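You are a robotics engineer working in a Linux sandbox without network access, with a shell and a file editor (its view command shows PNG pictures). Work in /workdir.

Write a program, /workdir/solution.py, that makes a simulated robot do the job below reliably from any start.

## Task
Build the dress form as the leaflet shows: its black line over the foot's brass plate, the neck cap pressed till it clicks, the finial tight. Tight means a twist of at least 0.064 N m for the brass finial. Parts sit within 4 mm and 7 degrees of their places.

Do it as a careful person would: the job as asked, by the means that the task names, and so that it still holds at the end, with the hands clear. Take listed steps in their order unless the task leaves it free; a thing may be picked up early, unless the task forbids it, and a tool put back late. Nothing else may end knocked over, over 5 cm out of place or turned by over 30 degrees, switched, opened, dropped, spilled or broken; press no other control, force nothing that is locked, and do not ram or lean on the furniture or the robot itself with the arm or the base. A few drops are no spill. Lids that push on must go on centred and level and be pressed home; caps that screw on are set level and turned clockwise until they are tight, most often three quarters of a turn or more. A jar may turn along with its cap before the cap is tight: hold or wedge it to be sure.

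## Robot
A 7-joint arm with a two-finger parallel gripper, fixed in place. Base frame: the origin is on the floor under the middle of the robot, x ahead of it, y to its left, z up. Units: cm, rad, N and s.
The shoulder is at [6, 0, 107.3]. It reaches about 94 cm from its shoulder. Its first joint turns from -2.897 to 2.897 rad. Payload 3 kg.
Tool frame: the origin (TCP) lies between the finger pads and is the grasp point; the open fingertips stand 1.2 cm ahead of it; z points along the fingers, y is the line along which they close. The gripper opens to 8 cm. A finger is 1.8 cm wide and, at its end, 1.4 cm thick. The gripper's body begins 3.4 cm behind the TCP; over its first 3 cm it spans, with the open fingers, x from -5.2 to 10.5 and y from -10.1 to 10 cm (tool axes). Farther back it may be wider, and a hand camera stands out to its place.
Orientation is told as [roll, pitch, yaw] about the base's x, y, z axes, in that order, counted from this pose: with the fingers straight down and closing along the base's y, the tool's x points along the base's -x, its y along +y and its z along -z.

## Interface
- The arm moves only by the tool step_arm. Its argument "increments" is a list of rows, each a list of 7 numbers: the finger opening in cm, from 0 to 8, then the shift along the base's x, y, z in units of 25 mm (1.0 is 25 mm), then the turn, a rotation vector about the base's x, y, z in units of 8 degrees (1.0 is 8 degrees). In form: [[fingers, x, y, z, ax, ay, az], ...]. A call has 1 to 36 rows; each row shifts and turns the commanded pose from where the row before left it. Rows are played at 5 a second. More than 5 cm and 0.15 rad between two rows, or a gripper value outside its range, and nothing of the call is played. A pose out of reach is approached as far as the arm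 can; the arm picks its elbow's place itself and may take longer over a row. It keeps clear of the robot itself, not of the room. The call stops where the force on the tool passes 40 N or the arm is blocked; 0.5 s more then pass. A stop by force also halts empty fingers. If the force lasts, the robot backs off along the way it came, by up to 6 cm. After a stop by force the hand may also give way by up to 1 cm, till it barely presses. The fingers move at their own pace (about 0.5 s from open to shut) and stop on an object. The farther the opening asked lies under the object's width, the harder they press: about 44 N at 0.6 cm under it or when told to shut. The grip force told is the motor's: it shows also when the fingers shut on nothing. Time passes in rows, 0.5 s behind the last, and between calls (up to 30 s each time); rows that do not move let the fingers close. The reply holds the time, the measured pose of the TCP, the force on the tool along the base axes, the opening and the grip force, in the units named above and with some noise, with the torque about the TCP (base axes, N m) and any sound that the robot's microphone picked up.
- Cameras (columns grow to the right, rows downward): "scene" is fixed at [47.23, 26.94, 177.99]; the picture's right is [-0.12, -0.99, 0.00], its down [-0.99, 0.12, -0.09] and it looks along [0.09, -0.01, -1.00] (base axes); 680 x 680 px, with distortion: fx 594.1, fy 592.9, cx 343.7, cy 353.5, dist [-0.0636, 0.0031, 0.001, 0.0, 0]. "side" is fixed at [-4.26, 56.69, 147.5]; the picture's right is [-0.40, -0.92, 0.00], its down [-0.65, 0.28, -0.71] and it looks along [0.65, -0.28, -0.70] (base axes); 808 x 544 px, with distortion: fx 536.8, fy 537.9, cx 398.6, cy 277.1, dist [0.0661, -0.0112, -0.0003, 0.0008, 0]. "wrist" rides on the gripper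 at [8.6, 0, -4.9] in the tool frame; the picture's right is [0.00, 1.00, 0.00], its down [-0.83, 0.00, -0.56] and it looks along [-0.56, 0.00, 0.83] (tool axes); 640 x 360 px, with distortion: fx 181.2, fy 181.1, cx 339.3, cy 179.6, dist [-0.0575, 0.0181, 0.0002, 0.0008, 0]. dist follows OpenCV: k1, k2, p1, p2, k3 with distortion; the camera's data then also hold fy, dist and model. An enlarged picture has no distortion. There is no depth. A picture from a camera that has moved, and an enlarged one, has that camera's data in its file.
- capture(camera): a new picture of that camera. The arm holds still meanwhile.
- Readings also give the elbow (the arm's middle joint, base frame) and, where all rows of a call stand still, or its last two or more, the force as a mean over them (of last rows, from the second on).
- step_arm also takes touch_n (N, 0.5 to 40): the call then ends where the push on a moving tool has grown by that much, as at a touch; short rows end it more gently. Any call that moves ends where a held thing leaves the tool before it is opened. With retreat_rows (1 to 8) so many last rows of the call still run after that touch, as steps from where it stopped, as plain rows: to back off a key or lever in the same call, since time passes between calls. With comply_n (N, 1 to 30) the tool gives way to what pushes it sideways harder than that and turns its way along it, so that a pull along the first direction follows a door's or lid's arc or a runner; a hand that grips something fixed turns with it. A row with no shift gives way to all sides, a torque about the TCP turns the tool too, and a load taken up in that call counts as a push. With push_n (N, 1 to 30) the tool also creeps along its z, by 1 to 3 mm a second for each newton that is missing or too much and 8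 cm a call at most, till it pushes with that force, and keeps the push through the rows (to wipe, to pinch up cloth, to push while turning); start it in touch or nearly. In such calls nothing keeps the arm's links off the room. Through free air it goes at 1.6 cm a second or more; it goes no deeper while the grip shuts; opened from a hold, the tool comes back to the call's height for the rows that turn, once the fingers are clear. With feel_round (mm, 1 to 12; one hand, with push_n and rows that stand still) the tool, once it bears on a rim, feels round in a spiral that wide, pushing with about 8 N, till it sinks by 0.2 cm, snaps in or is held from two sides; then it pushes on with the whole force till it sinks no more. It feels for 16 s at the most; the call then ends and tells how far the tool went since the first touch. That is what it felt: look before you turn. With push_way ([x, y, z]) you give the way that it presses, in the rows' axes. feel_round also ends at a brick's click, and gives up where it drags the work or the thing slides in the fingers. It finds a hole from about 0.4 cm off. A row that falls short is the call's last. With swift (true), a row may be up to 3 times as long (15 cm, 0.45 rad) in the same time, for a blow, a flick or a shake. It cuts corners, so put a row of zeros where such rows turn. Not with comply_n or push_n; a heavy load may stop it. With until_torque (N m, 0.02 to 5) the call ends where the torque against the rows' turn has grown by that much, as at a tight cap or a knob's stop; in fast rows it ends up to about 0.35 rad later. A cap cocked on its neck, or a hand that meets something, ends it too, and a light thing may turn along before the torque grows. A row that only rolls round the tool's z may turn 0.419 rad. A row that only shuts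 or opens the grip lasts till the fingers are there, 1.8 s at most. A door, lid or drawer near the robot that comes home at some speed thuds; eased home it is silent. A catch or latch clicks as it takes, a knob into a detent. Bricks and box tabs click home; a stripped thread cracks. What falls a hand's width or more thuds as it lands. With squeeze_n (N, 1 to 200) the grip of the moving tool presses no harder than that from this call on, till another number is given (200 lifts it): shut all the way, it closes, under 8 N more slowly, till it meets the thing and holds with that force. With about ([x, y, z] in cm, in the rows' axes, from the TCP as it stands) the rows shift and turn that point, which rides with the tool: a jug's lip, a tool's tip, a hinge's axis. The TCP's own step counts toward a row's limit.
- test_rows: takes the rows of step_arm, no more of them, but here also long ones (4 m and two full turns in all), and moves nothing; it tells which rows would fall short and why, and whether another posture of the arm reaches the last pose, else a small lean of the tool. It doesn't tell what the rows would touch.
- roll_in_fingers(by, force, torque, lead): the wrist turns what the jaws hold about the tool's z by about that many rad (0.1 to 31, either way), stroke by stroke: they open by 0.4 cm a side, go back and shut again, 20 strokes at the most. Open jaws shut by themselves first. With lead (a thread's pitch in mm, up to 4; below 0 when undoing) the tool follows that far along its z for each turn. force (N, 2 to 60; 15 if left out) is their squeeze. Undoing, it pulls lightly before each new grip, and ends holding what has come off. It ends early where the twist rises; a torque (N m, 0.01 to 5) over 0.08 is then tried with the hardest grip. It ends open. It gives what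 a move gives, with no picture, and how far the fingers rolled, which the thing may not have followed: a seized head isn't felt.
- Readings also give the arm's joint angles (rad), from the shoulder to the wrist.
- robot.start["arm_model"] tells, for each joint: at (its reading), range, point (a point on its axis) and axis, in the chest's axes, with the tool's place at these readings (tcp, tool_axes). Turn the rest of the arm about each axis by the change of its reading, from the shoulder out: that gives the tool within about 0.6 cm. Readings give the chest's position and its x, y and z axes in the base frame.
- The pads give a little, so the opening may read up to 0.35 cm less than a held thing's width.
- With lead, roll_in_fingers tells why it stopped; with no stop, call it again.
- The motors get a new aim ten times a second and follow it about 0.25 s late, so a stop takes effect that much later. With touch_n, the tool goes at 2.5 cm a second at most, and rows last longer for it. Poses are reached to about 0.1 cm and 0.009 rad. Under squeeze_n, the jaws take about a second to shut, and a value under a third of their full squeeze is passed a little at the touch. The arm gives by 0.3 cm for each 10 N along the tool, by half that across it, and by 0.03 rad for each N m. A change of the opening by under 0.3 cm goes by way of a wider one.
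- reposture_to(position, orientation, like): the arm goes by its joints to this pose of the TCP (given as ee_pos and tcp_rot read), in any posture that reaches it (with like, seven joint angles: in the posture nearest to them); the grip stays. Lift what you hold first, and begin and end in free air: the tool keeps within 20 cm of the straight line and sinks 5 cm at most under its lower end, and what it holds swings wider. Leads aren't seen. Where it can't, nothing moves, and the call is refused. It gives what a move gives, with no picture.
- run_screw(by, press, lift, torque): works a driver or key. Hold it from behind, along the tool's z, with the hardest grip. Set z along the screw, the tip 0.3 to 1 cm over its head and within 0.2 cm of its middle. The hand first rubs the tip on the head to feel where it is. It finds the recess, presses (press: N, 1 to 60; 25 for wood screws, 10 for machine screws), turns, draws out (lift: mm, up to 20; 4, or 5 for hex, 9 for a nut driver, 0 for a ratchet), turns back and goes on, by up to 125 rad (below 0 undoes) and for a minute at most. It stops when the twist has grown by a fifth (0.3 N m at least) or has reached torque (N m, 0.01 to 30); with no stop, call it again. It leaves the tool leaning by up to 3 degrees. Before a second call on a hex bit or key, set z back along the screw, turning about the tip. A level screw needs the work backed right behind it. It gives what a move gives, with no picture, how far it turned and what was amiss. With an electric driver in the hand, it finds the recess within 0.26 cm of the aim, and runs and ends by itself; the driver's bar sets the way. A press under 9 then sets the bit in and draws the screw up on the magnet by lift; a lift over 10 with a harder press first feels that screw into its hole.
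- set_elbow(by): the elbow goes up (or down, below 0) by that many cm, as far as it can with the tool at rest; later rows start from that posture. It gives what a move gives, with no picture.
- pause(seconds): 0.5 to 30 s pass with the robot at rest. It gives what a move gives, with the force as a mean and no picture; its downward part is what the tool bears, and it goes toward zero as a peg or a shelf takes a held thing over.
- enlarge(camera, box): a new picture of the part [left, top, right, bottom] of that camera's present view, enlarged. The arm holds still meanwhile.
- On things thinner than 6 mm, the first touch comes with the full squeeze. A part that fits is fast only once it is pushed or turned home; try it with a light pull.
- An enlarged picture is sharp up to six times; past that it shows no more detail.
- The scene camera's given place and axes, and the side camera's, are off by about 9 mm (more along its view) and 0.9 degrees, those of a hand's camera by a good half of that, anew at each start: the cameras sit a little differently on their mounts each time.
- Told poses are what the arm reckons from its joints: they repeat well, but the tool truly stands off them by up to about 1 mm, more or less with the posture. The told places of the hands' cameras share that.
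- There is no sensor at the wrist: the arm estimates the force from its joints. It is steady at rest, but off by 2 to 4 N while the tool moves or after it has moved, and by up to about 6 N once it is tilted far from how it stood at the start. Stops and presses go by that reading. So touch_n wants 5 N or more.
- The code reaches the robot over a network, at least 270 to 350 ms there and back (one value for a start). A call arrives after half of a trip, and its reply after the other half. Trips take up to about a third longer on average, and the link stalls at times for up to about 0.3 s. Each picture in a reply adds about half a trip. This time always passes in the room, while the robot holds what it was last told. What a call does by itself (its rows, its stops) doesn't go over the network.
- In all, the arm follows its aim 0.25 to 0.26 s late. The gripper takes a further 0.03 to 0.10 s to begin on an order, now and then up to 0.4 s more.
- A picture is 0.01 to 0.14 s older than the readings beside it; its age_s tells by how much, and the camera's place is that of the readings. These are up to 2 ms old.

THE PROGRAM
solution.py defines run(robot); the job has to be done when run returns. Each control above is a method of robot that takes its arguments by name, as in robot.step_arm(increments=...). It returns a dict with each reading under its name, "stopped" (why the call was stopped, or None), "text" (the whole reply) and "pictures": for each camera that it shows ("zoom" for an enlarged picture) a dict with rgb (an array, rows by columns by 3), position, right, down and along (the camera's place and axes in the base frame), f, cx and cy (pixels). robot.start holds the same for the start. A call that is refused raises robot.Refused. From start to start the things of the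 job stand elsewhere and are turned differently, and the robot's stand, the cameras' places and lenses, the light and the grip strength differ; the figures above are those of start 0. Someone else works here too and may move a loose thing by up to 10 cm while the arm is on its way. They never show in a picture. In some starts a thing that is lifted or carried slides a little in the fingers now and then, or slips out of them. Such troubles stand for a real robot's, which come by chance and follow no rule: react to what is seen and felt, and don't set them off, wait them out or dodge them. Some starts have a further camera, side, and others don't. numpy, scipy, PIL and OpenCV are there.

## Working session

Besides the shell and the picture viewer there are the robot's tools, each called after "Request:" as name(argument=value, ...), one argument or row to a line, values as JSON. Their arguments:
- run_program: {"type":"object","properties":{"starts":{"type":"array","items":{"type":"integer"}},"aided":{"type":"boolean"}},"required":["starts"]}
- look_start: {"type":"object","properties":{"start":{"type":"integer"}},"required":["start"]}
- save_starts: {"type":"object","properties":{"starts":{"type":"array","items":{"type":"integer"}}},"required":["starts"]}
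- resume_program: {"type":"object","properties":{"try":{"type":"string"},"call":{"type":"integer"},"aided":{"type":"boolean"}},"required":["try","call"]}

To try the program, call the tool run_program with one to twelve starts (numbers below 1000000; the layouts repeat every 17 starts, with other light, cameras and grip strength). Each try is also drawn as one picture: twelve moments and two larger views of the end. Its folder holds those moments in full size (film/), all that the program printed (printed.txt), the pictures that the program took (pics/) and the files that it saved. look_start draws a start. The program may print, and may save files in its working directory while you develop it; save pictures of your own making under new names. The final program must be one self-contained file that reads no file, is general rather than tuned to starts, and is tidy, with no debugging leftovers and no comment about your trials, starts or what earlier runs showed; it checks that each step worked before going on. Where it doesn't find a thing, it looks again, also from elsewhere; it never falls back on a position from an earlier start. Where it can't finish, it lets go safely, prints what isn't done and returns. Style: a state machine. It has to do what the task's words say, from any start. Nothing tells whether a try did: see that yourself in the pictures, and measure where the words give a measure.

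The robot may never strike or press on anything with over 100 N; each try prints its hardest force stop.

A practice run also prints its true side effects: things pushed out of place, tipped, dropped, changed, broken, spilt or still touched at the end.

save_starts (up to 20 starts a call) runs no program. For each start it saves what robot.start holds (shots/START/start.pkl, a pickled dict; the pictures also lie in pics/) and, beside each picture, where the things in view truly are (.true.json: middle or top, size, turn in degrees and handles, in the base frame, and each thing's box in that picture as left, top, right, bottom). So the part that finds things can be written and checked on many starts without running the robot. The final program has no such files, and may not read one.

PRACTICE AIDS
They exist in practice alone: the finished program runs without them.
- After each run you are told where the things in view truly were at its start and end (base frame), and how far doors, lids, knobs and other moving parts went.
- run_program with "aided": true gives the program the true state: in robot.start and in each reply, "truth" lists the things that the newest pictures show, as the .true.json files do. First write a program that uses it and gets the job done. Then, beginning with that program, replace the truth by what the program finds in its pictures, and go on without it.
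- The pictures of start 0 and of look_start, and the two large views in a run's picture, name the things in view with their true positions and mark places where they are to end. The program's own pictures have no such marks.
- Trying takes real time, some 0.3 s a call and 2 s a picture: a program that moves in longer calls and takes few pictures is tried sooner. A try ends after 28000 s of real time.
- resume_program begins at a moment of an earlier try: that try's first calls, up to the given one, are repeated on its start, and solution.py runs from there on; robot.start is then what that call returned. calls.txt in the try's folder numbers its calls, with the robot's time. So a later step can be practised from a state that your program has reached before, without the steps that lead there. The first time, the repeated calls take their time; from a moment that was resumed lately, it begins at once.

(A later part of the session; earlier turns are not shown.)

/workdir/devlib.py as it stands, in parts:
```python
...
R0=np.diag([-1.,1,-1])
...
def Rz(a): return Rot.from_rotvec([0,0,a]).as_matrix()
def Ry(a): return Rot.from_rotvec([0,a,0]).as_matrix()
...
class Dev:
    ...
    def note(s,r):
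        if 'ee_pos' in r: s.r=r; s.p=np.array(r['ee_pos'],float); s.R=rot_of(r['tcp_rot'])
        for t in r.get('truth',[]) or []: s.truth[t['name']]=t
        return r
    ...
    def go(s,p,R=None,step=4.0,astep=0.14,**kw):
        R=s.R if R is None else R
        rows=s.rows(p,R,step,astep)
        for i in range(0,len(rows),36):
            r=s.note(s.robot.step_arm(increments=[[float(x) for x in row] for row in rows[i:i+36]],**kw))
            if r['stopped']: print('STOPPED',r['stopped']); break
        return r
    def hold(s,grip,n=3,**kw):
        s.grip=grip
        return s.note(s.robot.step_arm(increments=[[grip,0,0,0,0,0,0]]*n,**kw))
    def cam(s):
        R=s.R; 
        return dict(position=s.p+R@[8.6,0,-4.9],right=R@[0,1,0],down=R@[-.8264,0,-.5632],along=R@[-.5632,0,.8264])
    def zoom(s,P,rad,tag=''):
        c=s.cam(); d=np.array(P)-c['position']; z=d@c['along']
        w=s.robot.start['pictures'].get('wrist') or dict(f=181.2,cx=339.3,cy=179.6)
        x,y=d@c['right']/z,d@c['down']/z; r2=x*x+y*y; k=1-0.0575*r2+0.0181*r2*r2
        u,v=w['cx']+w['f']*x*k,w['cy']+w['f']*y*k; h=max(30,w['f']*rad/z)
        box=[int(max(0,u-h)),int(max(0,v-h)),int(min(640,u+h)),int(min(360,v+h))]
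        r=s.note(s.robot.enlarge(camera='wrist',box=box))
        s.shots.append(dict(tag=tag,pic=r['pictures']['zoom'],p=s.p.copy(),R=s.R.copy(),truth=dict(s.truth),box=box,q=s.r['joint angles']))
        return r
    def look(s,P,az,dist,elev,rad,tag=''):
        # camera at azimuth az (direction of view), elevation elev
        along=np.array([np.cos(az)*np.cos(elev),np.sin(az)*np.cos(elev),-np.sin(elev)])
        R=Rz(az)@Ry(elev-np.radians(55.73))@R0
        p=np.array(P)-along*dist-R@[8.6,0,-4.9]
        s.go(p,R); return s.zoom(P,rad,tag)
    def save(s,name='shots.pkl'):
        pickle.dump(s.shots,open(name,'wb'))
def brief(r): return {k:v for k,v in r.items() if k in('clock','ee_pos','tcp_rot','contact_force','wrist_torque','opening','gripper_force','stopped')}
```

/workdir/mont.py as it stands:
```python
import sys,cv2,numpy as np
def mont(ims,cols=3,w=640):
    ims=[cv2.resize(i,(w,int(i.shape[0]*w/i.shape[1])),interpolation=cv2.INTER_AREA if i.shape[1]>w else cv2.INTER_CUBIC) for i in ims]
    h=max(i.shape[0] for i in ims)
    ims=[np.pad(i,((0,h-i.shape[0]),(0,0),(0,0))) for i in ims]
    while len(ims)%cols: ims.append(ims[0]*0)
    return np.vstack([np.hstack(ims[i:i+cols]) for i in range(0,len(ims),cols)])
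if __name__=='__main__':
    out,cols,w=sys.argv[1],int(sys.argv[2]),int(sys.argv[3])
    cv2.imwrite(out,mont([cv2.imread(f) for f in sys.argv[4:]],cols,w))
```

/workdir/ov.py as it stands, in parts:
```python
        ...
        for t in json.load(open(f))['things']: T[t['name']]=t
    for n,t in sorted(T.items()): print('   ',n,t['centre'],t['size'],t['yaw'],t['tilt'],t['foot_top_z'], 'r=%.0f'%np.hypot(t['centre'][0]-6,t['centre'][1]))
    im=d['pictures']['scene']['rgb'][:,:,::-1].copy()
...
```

View /workdir/v/m.png

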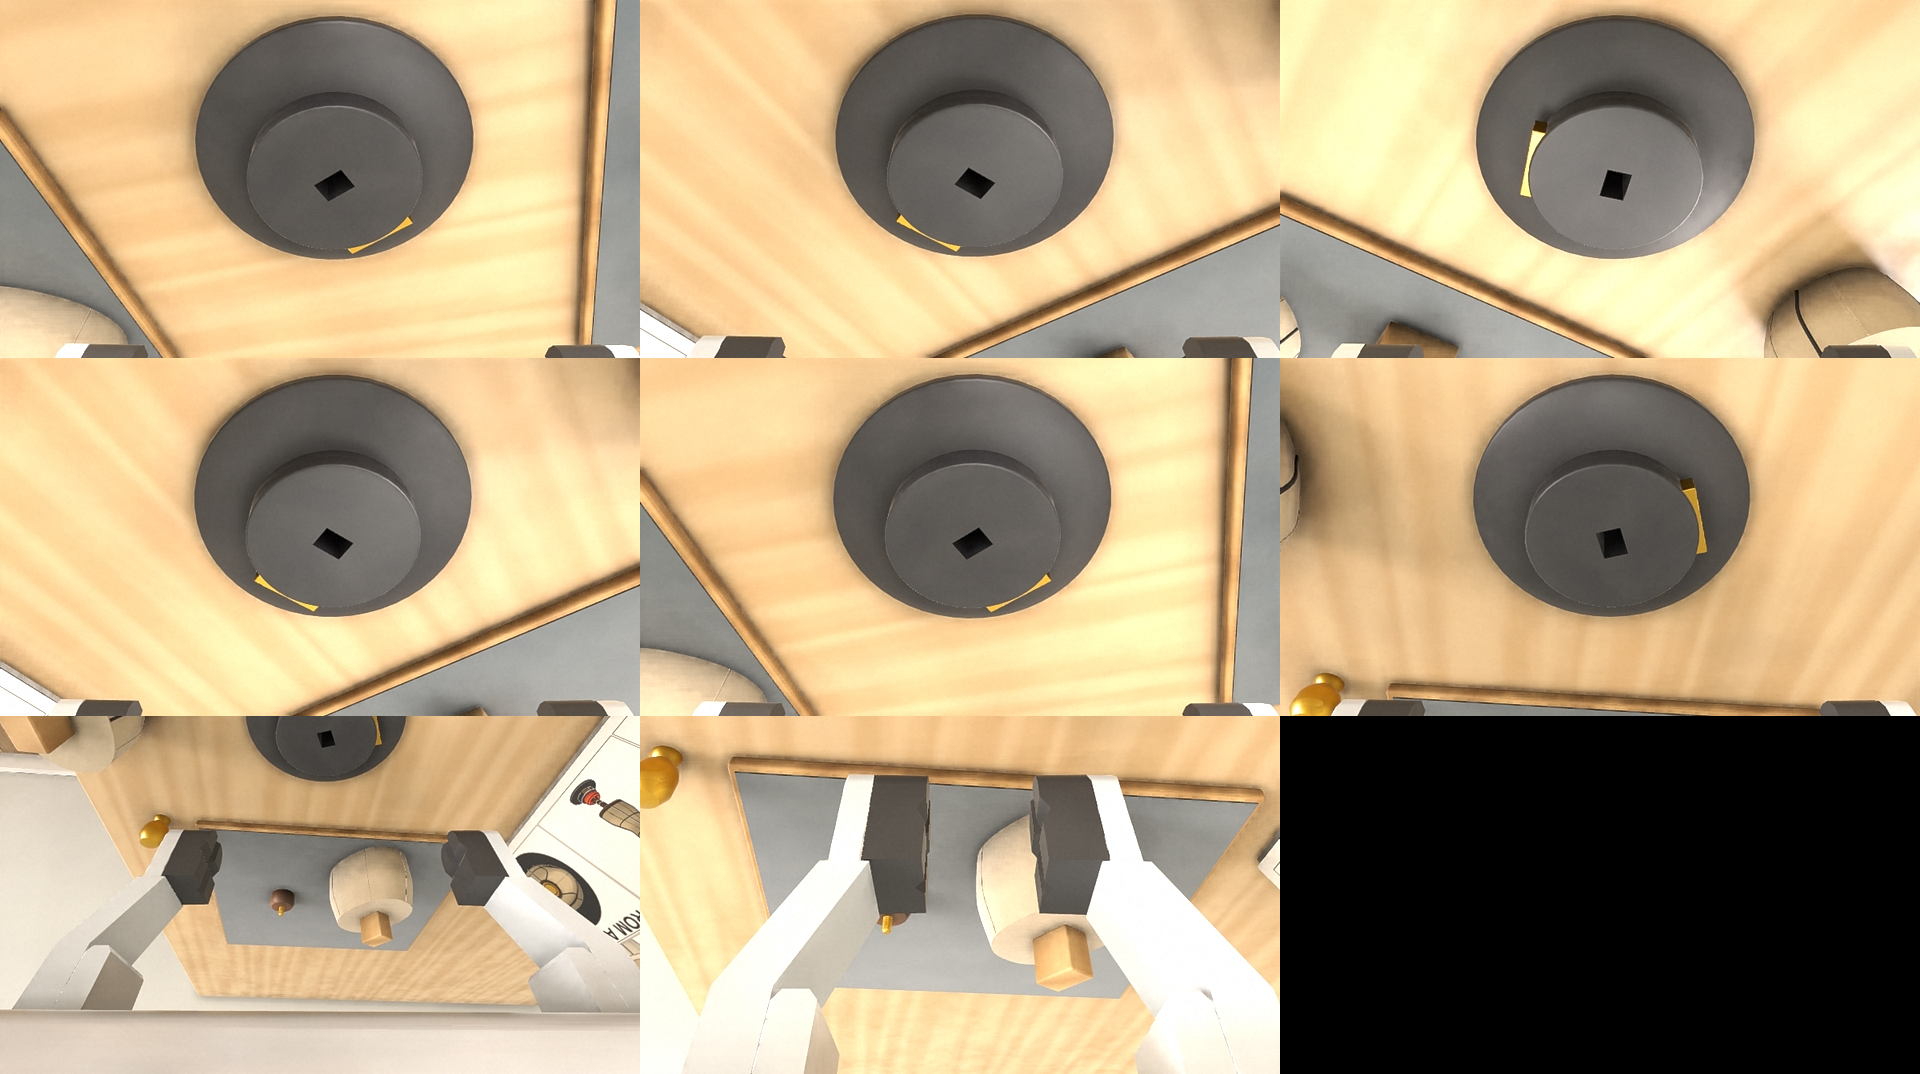

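View /workdir/runs/005_start11/film.png

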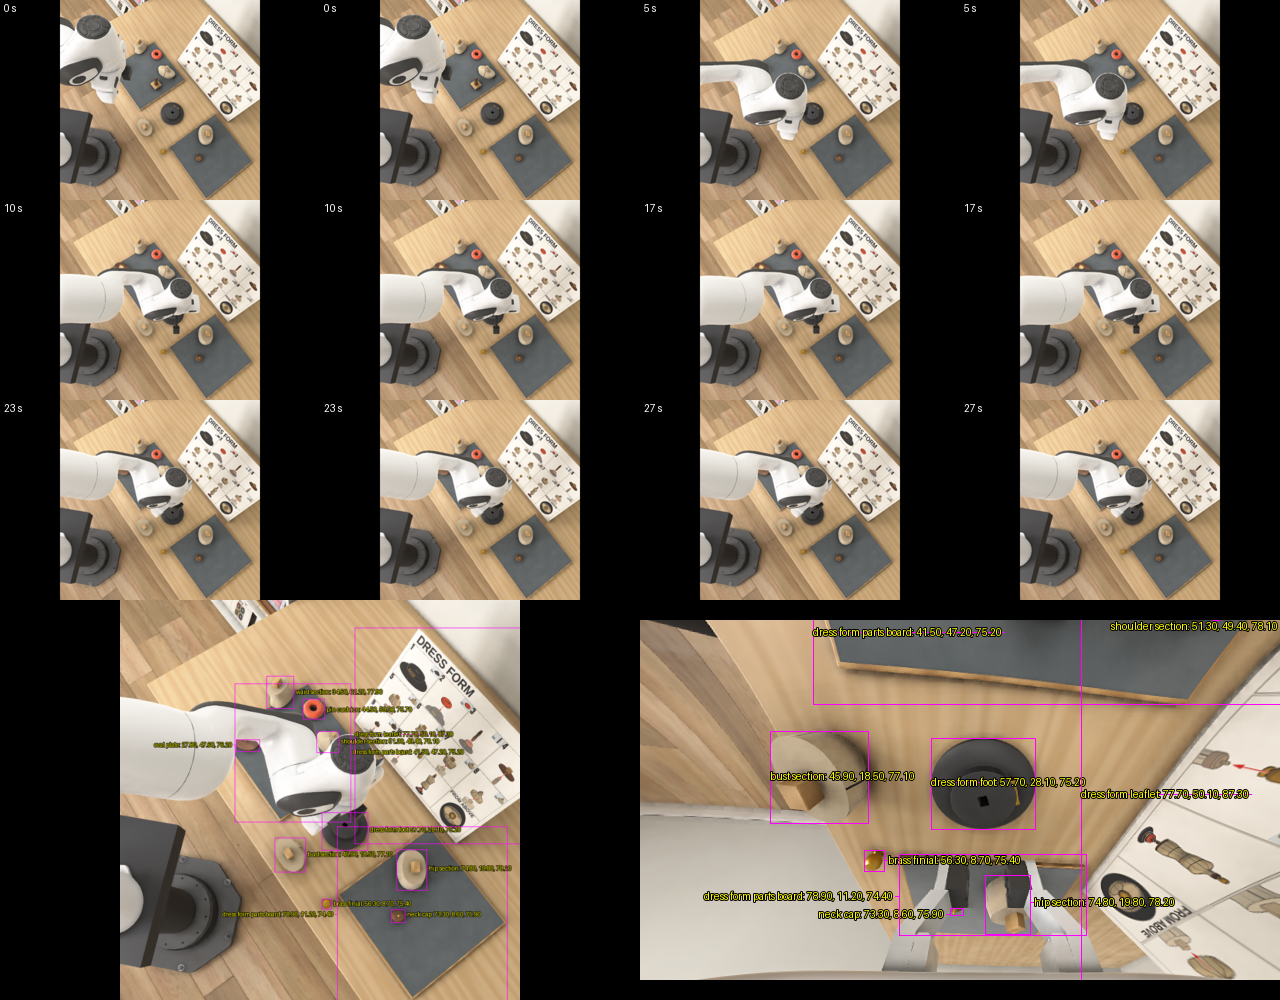

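```bash
cd /workdir; cat > exp2.py <<'EOF'
def run(robot):
    d=Dev(robot)
    d.go([d.p[0],d.p[1],104])
    names=['dress form foot','turned post','pin cushion','shoulder section','waist section','oval plate','bust section','brass finial','neck cap','hip section']
    for n in names:
        t=d.truth[n]; C=np.array(t['centre']); az0=np.arctan2(C[1],C[0]-6)
        rad=max(t['size'])*0.62+0.3
        for daz,el in [(-70,48),(0,42),(70,48),(150,60)]:
            dist=max(20,(91-C[2])/np.sin(np.radians(el))+5)
            if n in('brass finial','neck cap'): dist=17
            d.go([d.p[0],d.p[1],max(d.p[2],96)])
            d.look(C,az0+np.radians(daz),dist,np.radians(el),rad,n)
        d.go([d.p[0],d.p[1],96],Rz(az0+1.2)@R0); d.go([d.p[0],d.p[1],96],Rz(az0)@R0)
    d.save()
EOF
cat devlib.py exp2.py > solution.py
```

```text
(no output)
```

Request:
run_program(
  starts=[7],
  aided=true,
)

```text
start 7: the program ran to its end; ended at 232 s after 141 calls; force stops 0; side effects: none; picture: runs/006_start7/film.png
truly, at the start (base frame, cm): dress form foot middle [63.1, 30.3, 75.2], turned 158.0 degrees; pin cushion middle [37.5, 24.9, 74.9], turned 14.0 degrees; turned post middle [47.2, 41.5, 79.6], turned -45.0 degrees; oval plate middle [23.8, 49.6, 76.2], turned 28.0 degrees; hip section middle [82.7, 17.9, 78.2], turned -3.0 degrees; waist section middle [55.8, 43.7, 78.1], turned 139.0 degrees; bust section middle [79.0, 1.3, 77.9], turned -70.0 degrees; shoulder section middle [34.4, 41.3, 78.1], turned -168.0 degrees; neck cap middle [56.0, 15.3, 75.1], turned -58.0 degrees; brass finial middle [66.8, 1.8, 76.2], turned -135.0 degrees; dress form parts board middle [41.5, 47.2, 75.2], turned -45.0 degrees
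truly, at the end (base frame, cm): dress form foot middle [63.1, 30.3, 75.2], turned 158.0 degrees; pin cushion middle [37.5, 24.9, 74.9], turned 14.0 degrees; turned post middle [47.2, 41.5, 79.6], turned -45.0 degrees; oval plate middle [23.8, 49.6, 76.2], turned 28.0 degrees; hip section middle [82.7, 17.9, 78.2], turned -3.0 degrees; waist section middle [55.8, 43.7, 78.1], turned 139.0 degrees; bust section middle [79.0, 1.3, 77.9], turned -70.0 degrees; shoulder section middle [34.4, 41.3, 78.1], turned -168.0 degrees; neck cap middle [56.0, 15.3, 75.1], turned -58.0 degrees; brass finial middle [66.8, 1.8, 76.2], turned -135.0 degrees; dress form parts board middle [79.3, 9.3, 74.4], turned -45.0 degrees; dress form leaflet middle [79.2, 47.7, 87.3], turned -42.0 degrees
```

```bash
cd /workdir; cat runs/006_start7/printed.txt | head; cat > mshots.py <<'EOF'
import sys,pickle,cv2
from mont import mont
S=pickle.load(open(sys.argv[1],'rb'))
a,b,cols,w=map(int,sys.argv[2:6])
crop=len(sys.argv)>6
ims=[]
for i,s in list(enumerate(S))[a:b]:
    im=s['pic']['rgb'][:,:,::-1].copy()
    if crop:
        h,W=im.shape[:2]; im=im[:,max(0,W//2-h//2-20):W//2+h//2+20].copy()
    cv2.putText(im,f"{i} {s['tag']}",(5,18),0,0.55,(255,0,0),2); ims.append(im)
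cv2.imwrite('v/m.png',mont(ims,cols,w))
EOF
python3 mshots.py runs/006_start7/shots.pkl 4 24 4 400 c; cp v/m.png v/m2.png;python3 mshots.py runs/006_start7/shots.pkl 24 40 4 400 c
```

```text
(no output)
```

View /workdir/v/m2.png

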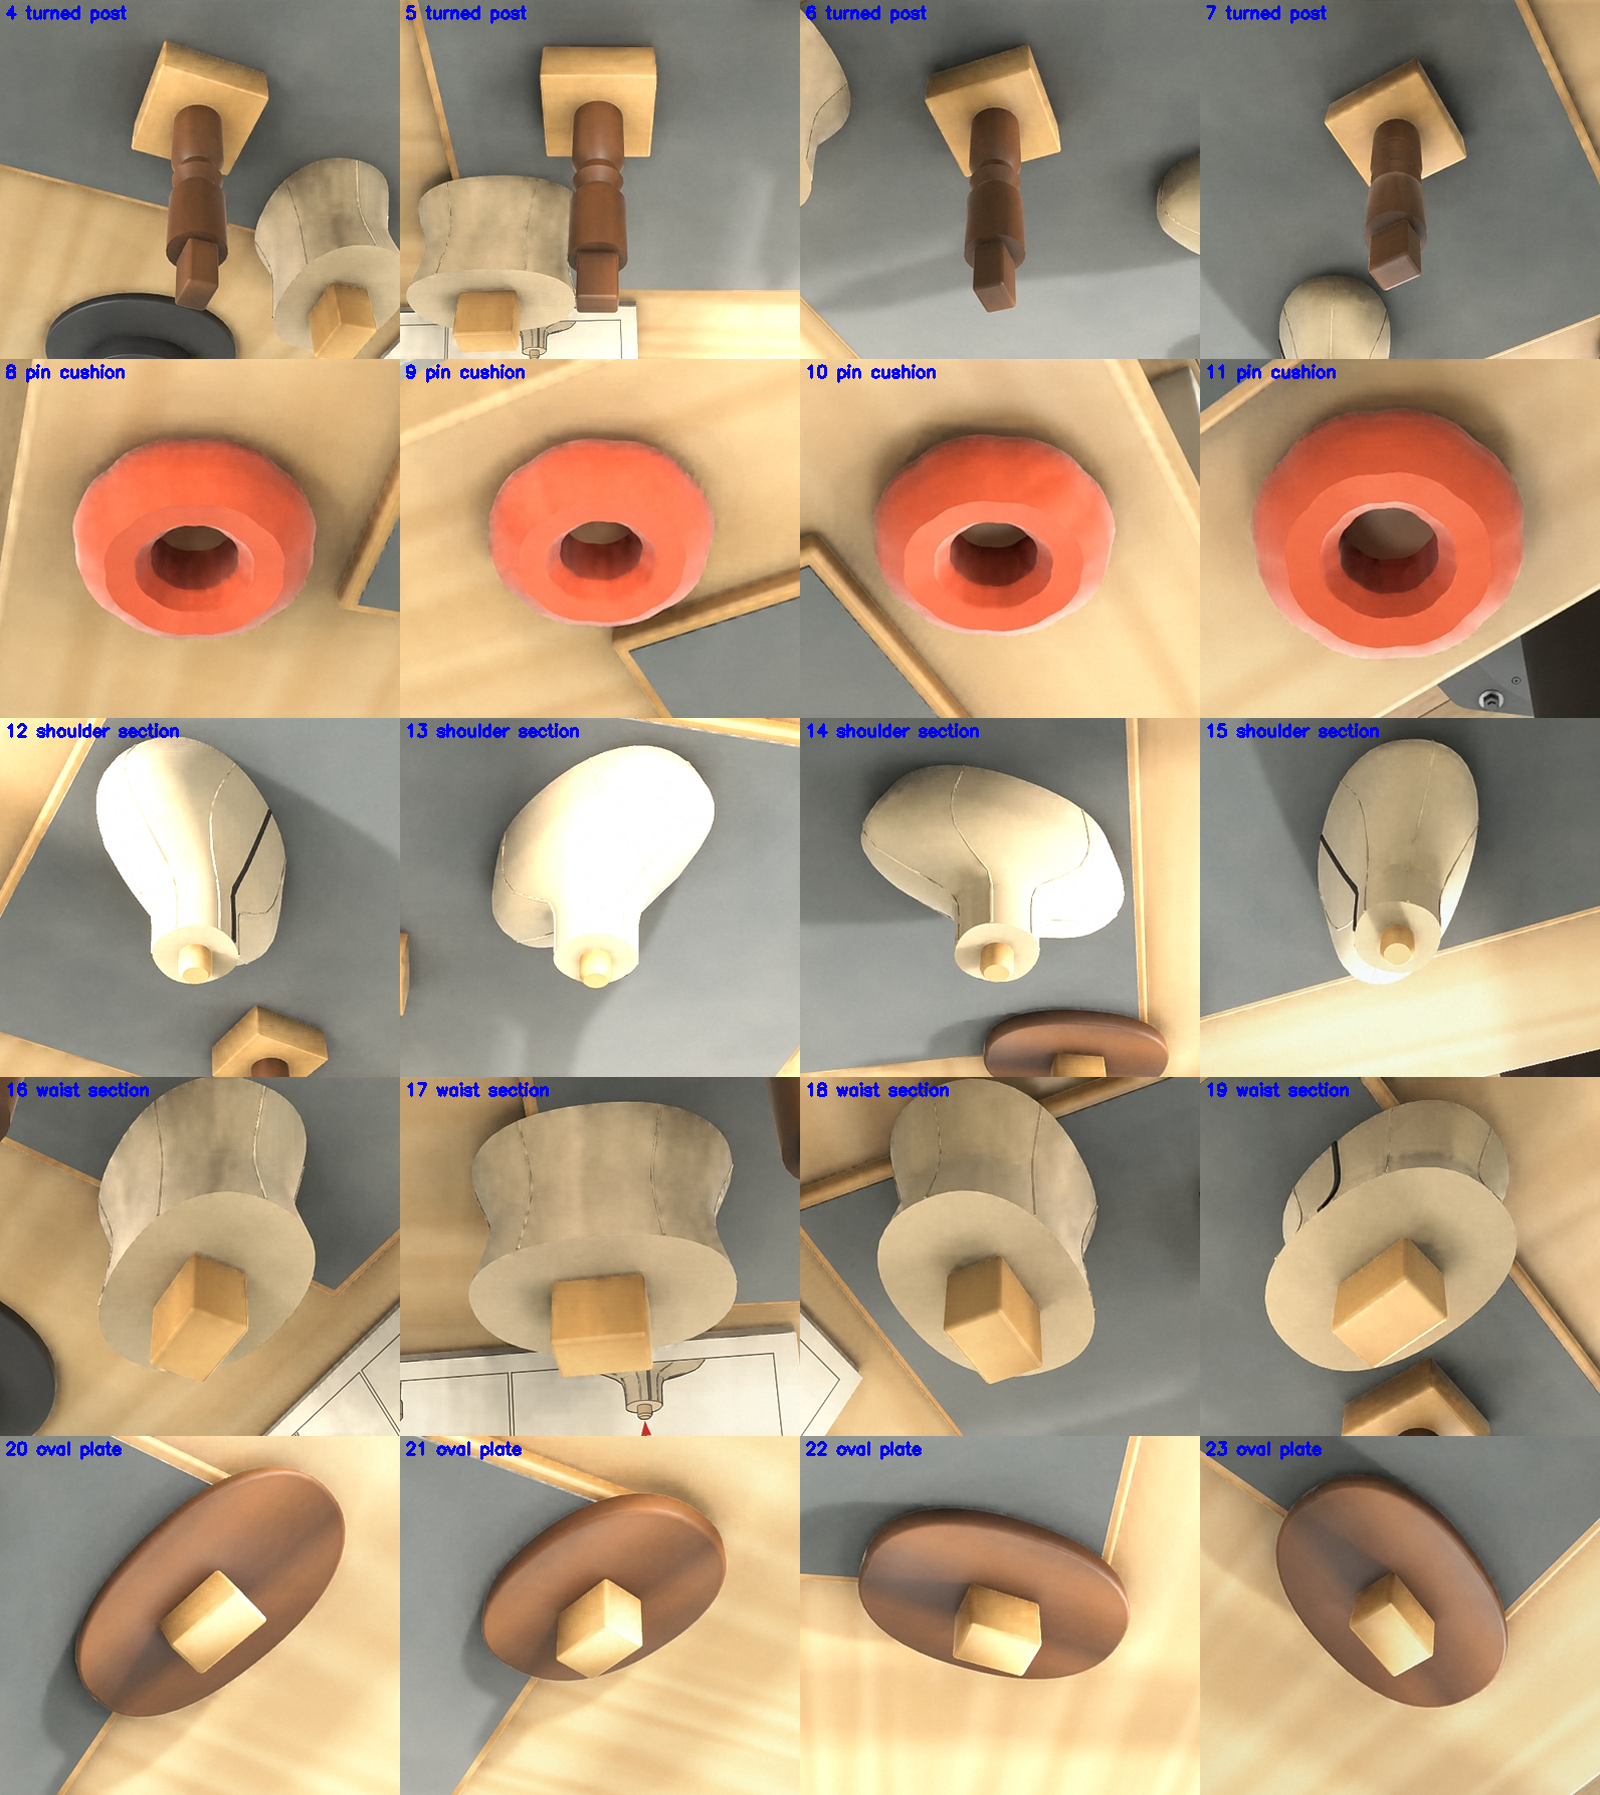

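View /workdir/v/m.png

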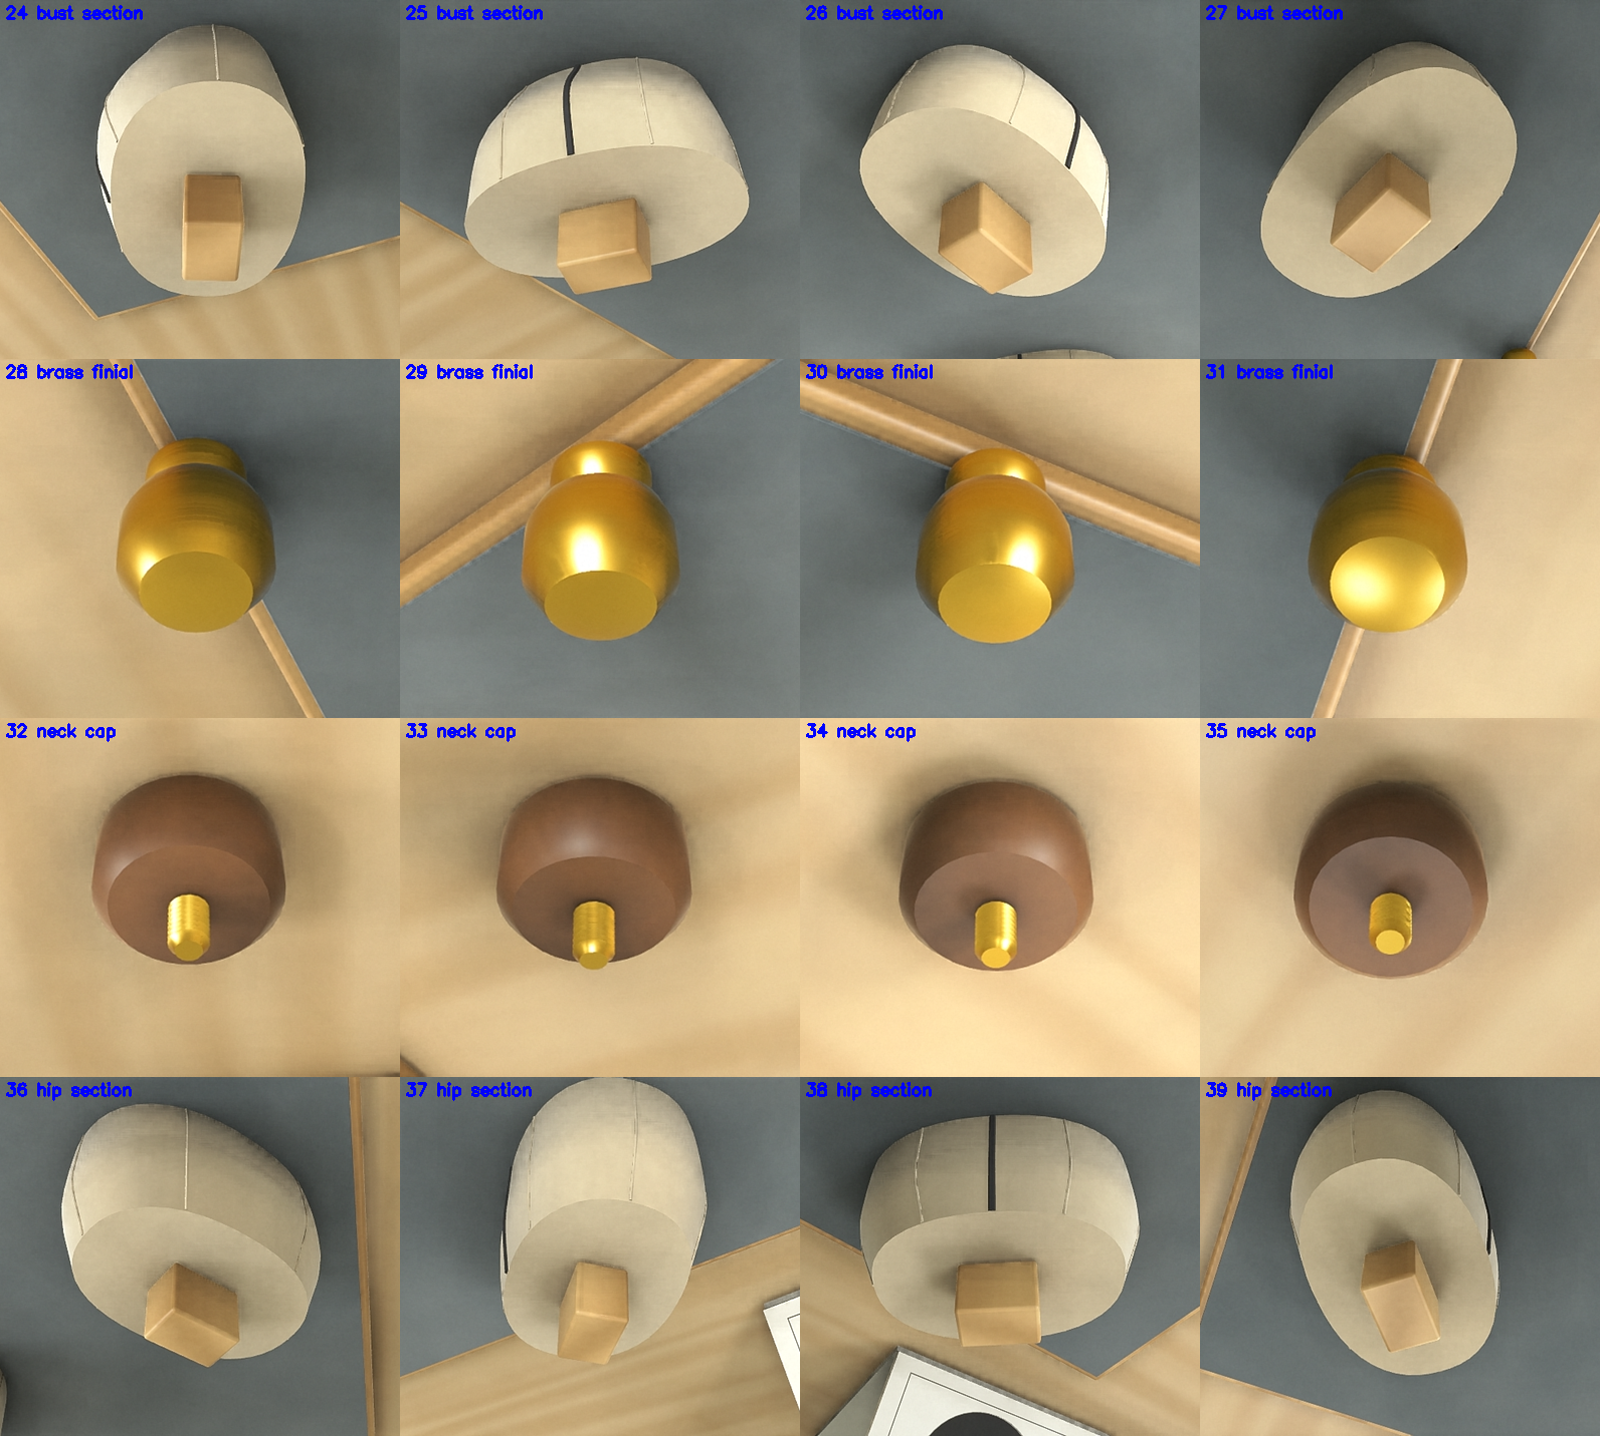

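```bash
cd /workdir; cat > exp3.py <<'EOF'
def fixzoom(d,cam,P,rad,tag):
    c=d.robot.start['pictures'][cam]; v=np.array(P)-c['position']; z=v@c['along']
    u,w=c['cx']+c['f']*(v@c['right'])/z,c['cy']+c['f']*(v@c['down'])/z; h=c['f']*rad/z
    H,W=c['rgb'].shape[:2]
    r=d.note(d.robot.enlarge(camera=cam,box=[int(max(0,u-h)),int(max(0,w-h)),int(min(W,u+h)),int(min(H,w+h))]))
    d.shots.append(dict(tag=tag,pic=r['pictures']['zoom'],p=d.p.copy(),R=d.R.copy(),truth=dict(d.truth),q=d.r['joint angles'],cam=cam))
def wrap(a): return (a+np.pi)%(2*np.pi)-np.pi
def goy(d,p,yaw,**kw):
    az=np.arctan2(p[1],p[0]-6); az0=np.arctan2(d.p[1],d.p[0]-6)
    y0=np.arctan2(-d.R[1,0],-d.R[0,0]); y0=az0+0.785+wrap(y0-az0-0.785); y1=az+0.785+wrap(yaw-az-0.785)
    if abs(y1-y0)>2.8: d.go((d.p+p)/2,Rz((y0+y1)/2)@R0)
    d.go(p,Rz(yaw)@R0,**kw)
def settle(d,p,R):
    for k in range(3):
        d.go(p,R,step=1)
        if np.linalg.norm(d.p-p)<0.04: break
def run(robot):
    d=Dev(robot)
    T=dict(d.truth); F=np.array(T['dress form foot']['centre']); fy=np.radians(T['dress form foot']['yaw'])
    top=76.4
    for n,opening,gz in [('pin cushion',8,1.35),('turned post',4,9.1),('oval plate',4,2.3),('hip section',4,6.2),('waist section',4,6.0),('bust section',4,5.6),('shoulder section',5,5.2),('neck cap',5,1.3),('brass finial',5,1.7)]:
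        t=T[n]; C=np.array(t['centre']); z0=t['foot_top_z'][0]; y=np.radians(t['yaw'])
        if n in('pin cushion','neck cap','brass finial'): y=np.arctan2(C[1],C[0]-6); dy=0.2
        else: dy=fy-y
        az=np.arctan2(C[1],C[0]-6); azf=np.arctan2(F[1],F[0]-6)
        gy=min([y,y+np.pi],key=lambda g:max(abs(wrap(g-az-0.785)),abs(wrap(g+dy-azf-0.785))))
        safe=max(top+gz+5,96)
        d.grip=opening
        d.go([d.p[0],d.p[1],safe])
        goy(d,np.array([min(C[0],76),C[1],safe]),gy)
        goy(d,np.array([C[0],C[1],z0+gz+4]),gy)
        settle(d,np.array([C[0],C[1],z0+gz+2]),Rz(gy)@R0)
        d.go([C[0],C[1],z0+gz],Rz(gy)@R0,step=0.7)
        r=d.hold(0,6,squeeze_n=12 if n=='pin cushion' else 40); print(n,'grip',brief(r))
        d.zoom(d.p+[0,0,-gz/2+0.5],max(gz*0.7,3.5),n+' gripped')
        d.go(d.p+[0,0,4],step=1); d.go([min(C[0],76),C[1],safe]); 
        d.zoom(d.p+[0,0,-gz/2+0.5],max(gz*0.7,3.5),n+' lifted')
        if n not in('pin cushion',):
            goy(d,np.array([45,15,safe+6]),np.radians(30))
            Rs=Rz(np.radians(70))@Ry(-np.radians(110))@R0
            d.go([50,35,max(safe+6,112)],Rs)
            fixzoom(d,'side',d.p+d.R[:,2]*gz/2,7,n+' side')
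            fixzoom(d,'scene',d.p+d.R[:,2]*gz/2,7,n+' scene')
            if n=='turned post': fixzoom(d,'scene',d.p-d.R[:,2]*8,22,'hand');fixzoom(d,'side',d.p-d.R[:,2]*8,22,'hand')
            d.go([45,15,safe+6],Rz(np.radians(30))@R0)
        P=np.array([F[0],F[1],safe]); goy(d,P,gy+dy)
        Rp=Rz(gy+dy)@R0
        tz=76.4 if n=='turned post' else top
        P[2]=tz+gz+0.8; d.go(P+[0,0,1],Rp); settle(d,P,Rp)
        d.zoom(d.p+[0,0,-gz],5,n+' above')
        r=d.go(P-[0,0,3.4],Rp,step=0.25,touch_n=6); print(n,'touch',brief(r), 'bottom',d.p[2]-gz,'top was',tz)
        if n!='pin cushion':
            r=d.hold(0,10,push_n=10 if n!='neck cap' else 25,feel_round=4); print(n,'feel',r['text'].split('joint angles')[0].replace('\n','; '),r['stopped'],[k for k in r], r['text'].split('chest axes')[-1])
        if n=='brass finial':
            r=d.note(robot.roll_in_fingers(by=20,force=15,torque=0.075,lead=0.8)); print(r['text'])
        d.zoom(d.p+[0,0,-gz],5,n+' in')
        d.hold(opening,4); d.go(d.p+[0,0,6],step=1.5)
        fixzoom(d,'side',[F[0],F[1],top+2],9,n+' after')
        print(n,d.truth[n])
        top=d.truth[n]['foot_top_z'][1]
        d.save()
EOF
cat devlib.py exp3.py > solution.py
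```

```text
(no output)
```

Request:
run_program(
  starts=[7],
  aided=true,
)

```text
start 7: the program ran to its end; ended at 596 s after 253 calls; force stops 0; side effects: none; picture: runs/007_start7/film.png
truly, at the start (base frame, cm): dress form foot middle [63.1, 30.3, 75.2], turned 158.0 degrees; pin cushion middle [37.5, 24.9, 74.9], turned 14.0 degrees; turned post middle [47.2, 41.5, 79.6], turned -45.0 degrees; oval plate middle [23.8, 49.6, 76.2], turned 28.0 degrees; hip section middle [82.7, 17.9, 78.2], turned -3.0 degrees; waist section middle [55.8, 43.7, 78.1], turned 139.0 degrees; bust section middle [79.0, 1.3, 77.9], turned -70.0 degrees; shoulder section middle [34.4, 41.3, 78.1], turned -168.0 degrees; neck cap middle [56.0, 15.3, 75.1], turned -58.0 degrees; brass finial middle [66.8, 1.8, 76.2], turned -135.0 degrees; dress form parts board middle [41.5, 47.2, 75.2], turned -45.0 degrees
truly, at the end (base frame, cm): dress form foot middle [63.1, 30.3, 75.2], turned 158.0 degrees; pin cushion middle [63.1, 30.3, 77.3], turned 24.0 degrees; turned post middle [63.1, 30.3, 79.5], turned 154.0 degrees; oval plate middle [63.1, 30.3, 84.0], turned 149.0 degrees; hip section middle [63.0, 30.1, 86.9], turned 149.0 degrees; waist section middle [63.0, 30.3, 91.6], turned 147.0 degrees; bust section middle [63.3, 30.6, 96.0], turned 144.0 degrees; shoulder section middle [63.1, 30.4, 100.4], turned 142.0 degrees; neck cap middle [63.1, 30.3, 104.0], turned -66.0 degrees; brass finial middle [63.1, 30.3, 106.1], turned -23.0 degrees; dress form leaflet middle [79.2, 47.7, 87.3], turned -42.0 degrees
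r_force', 'joint angles', 'elbow', "joints allow a turn about the tool's z of", 'the tool went since the first touch', 'chest position', 'chest axes', 'heard', 'stopped in row 10', 'truth', 'pictures'] : [[1.0, 0.0, 0.0001], [0.0, 1.0, 0.0], [-0.0001, 0.0, 1.0]]
heard: snap
stopped in row 10: it sank and bears again, or is held from two sides; the commanded pose is now the measured one
neck cap {'name': 'neck cap', 'centre': [63.2, 30.4, 104.0], 'size': [2.9, 2.9, 2.3], 'yaw': -47.0, 'tilt': 0, 'foot_top_z': [102.9, 105.2]}
brass finial grip {'stopped': None, 'clock': 489.3, 'ee_pos': [66.85, 1.79, 76.47], 'tcp_rot': [0.0, 0.0, 0.028], 'contact_force': [1.7, -1.9, -1.0], 'wrist_torque': [0.02, 0.13, 0.04], 'opening': 2.18, 'gripper_force': 33.2}
STOPPED stopped in row 7: the force on the tool changed by as much as was asked; the commanded pose now lies on the row's line, as far along as the tool got
brass finial touch {'stopped': "stopped in row 7: the force on the tool changed by as much as was asked; the commanded pose now lies on the row's line, as far along as the tool got", 'clock': 514.9, 'ee_pos': [63.14, 30.37, 106.61], 'tcp_rot': [0.0, 0.002, 0.232], 'contact_force': [1.0, -2.5, 0.7], 'wrist_torque': [0.12, -0.02, -0.04], 'opening': 2.18, 'gripper_force': 33.2} bottom 104.91 top was 105.2
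brass finial feel clock: 532.4; ee_pos: [63.11, 30.5, 106.57]; tcp_rot: [0.0, -0.004, 0.232]; contact_force: [0.6, -2.7, 8.6]; mean force: [0.44, -1.77, 7.06]; wrist_torque: [-0.03, -0.05, 0.0]; opening: 2.18; gripper_force: 33.5;  None ['stopped', 'text', 'clock', 'ee_pos', 'tcp_rot', 'contact_force', 'mean force', 'wrist_torque', 'opening', 'gripper_force', 'joint angles', 'elbow', "joints allow a turn about the tool's z of", 'the tool went since the first touch', 'chest position', 'chest axes', 'truth', 'pictures'] : [[1.0, 0.0, 0.0002], [0.0, 1.0, 0.0001], [-0.0002, -0.0001, 1.0]]
clock: 591.5
ee_pos: [62.95, 30.53, 106.43]
tcp_rot: [0.015, -0.005, -1.169]
contact_force: [-0.1, -2.2, -0.6]
mean force: [0.28, -2.24, -0.94]
wrist_torque: [0.03, -0.02, 0.05]
opening: 3.53
gripper_force: 0.2
joint angles: [0.445, 0.295, 0.056, 1.696, -0.024, 1.136, 1.677]
elbow: [21.19, 7.82, 135.08]
chest position: [-0.0, 0.01, 107.29]
chest axes: [[1.0, 0.0, 0.0], [0.0, 1.0, 0.0], [0.0, 0.0, 1.0]]
fingers rolled: 17.104
strokes: 6
brass finial {'name': 'brass finial', 'centre': [63.1, 30.3, 106.1], 'size': [2.3, 2.3, 2.8], 'yaw': -23.0, 'tilt': 0, 'foot_top_z': [104.6, 107.5]}
```

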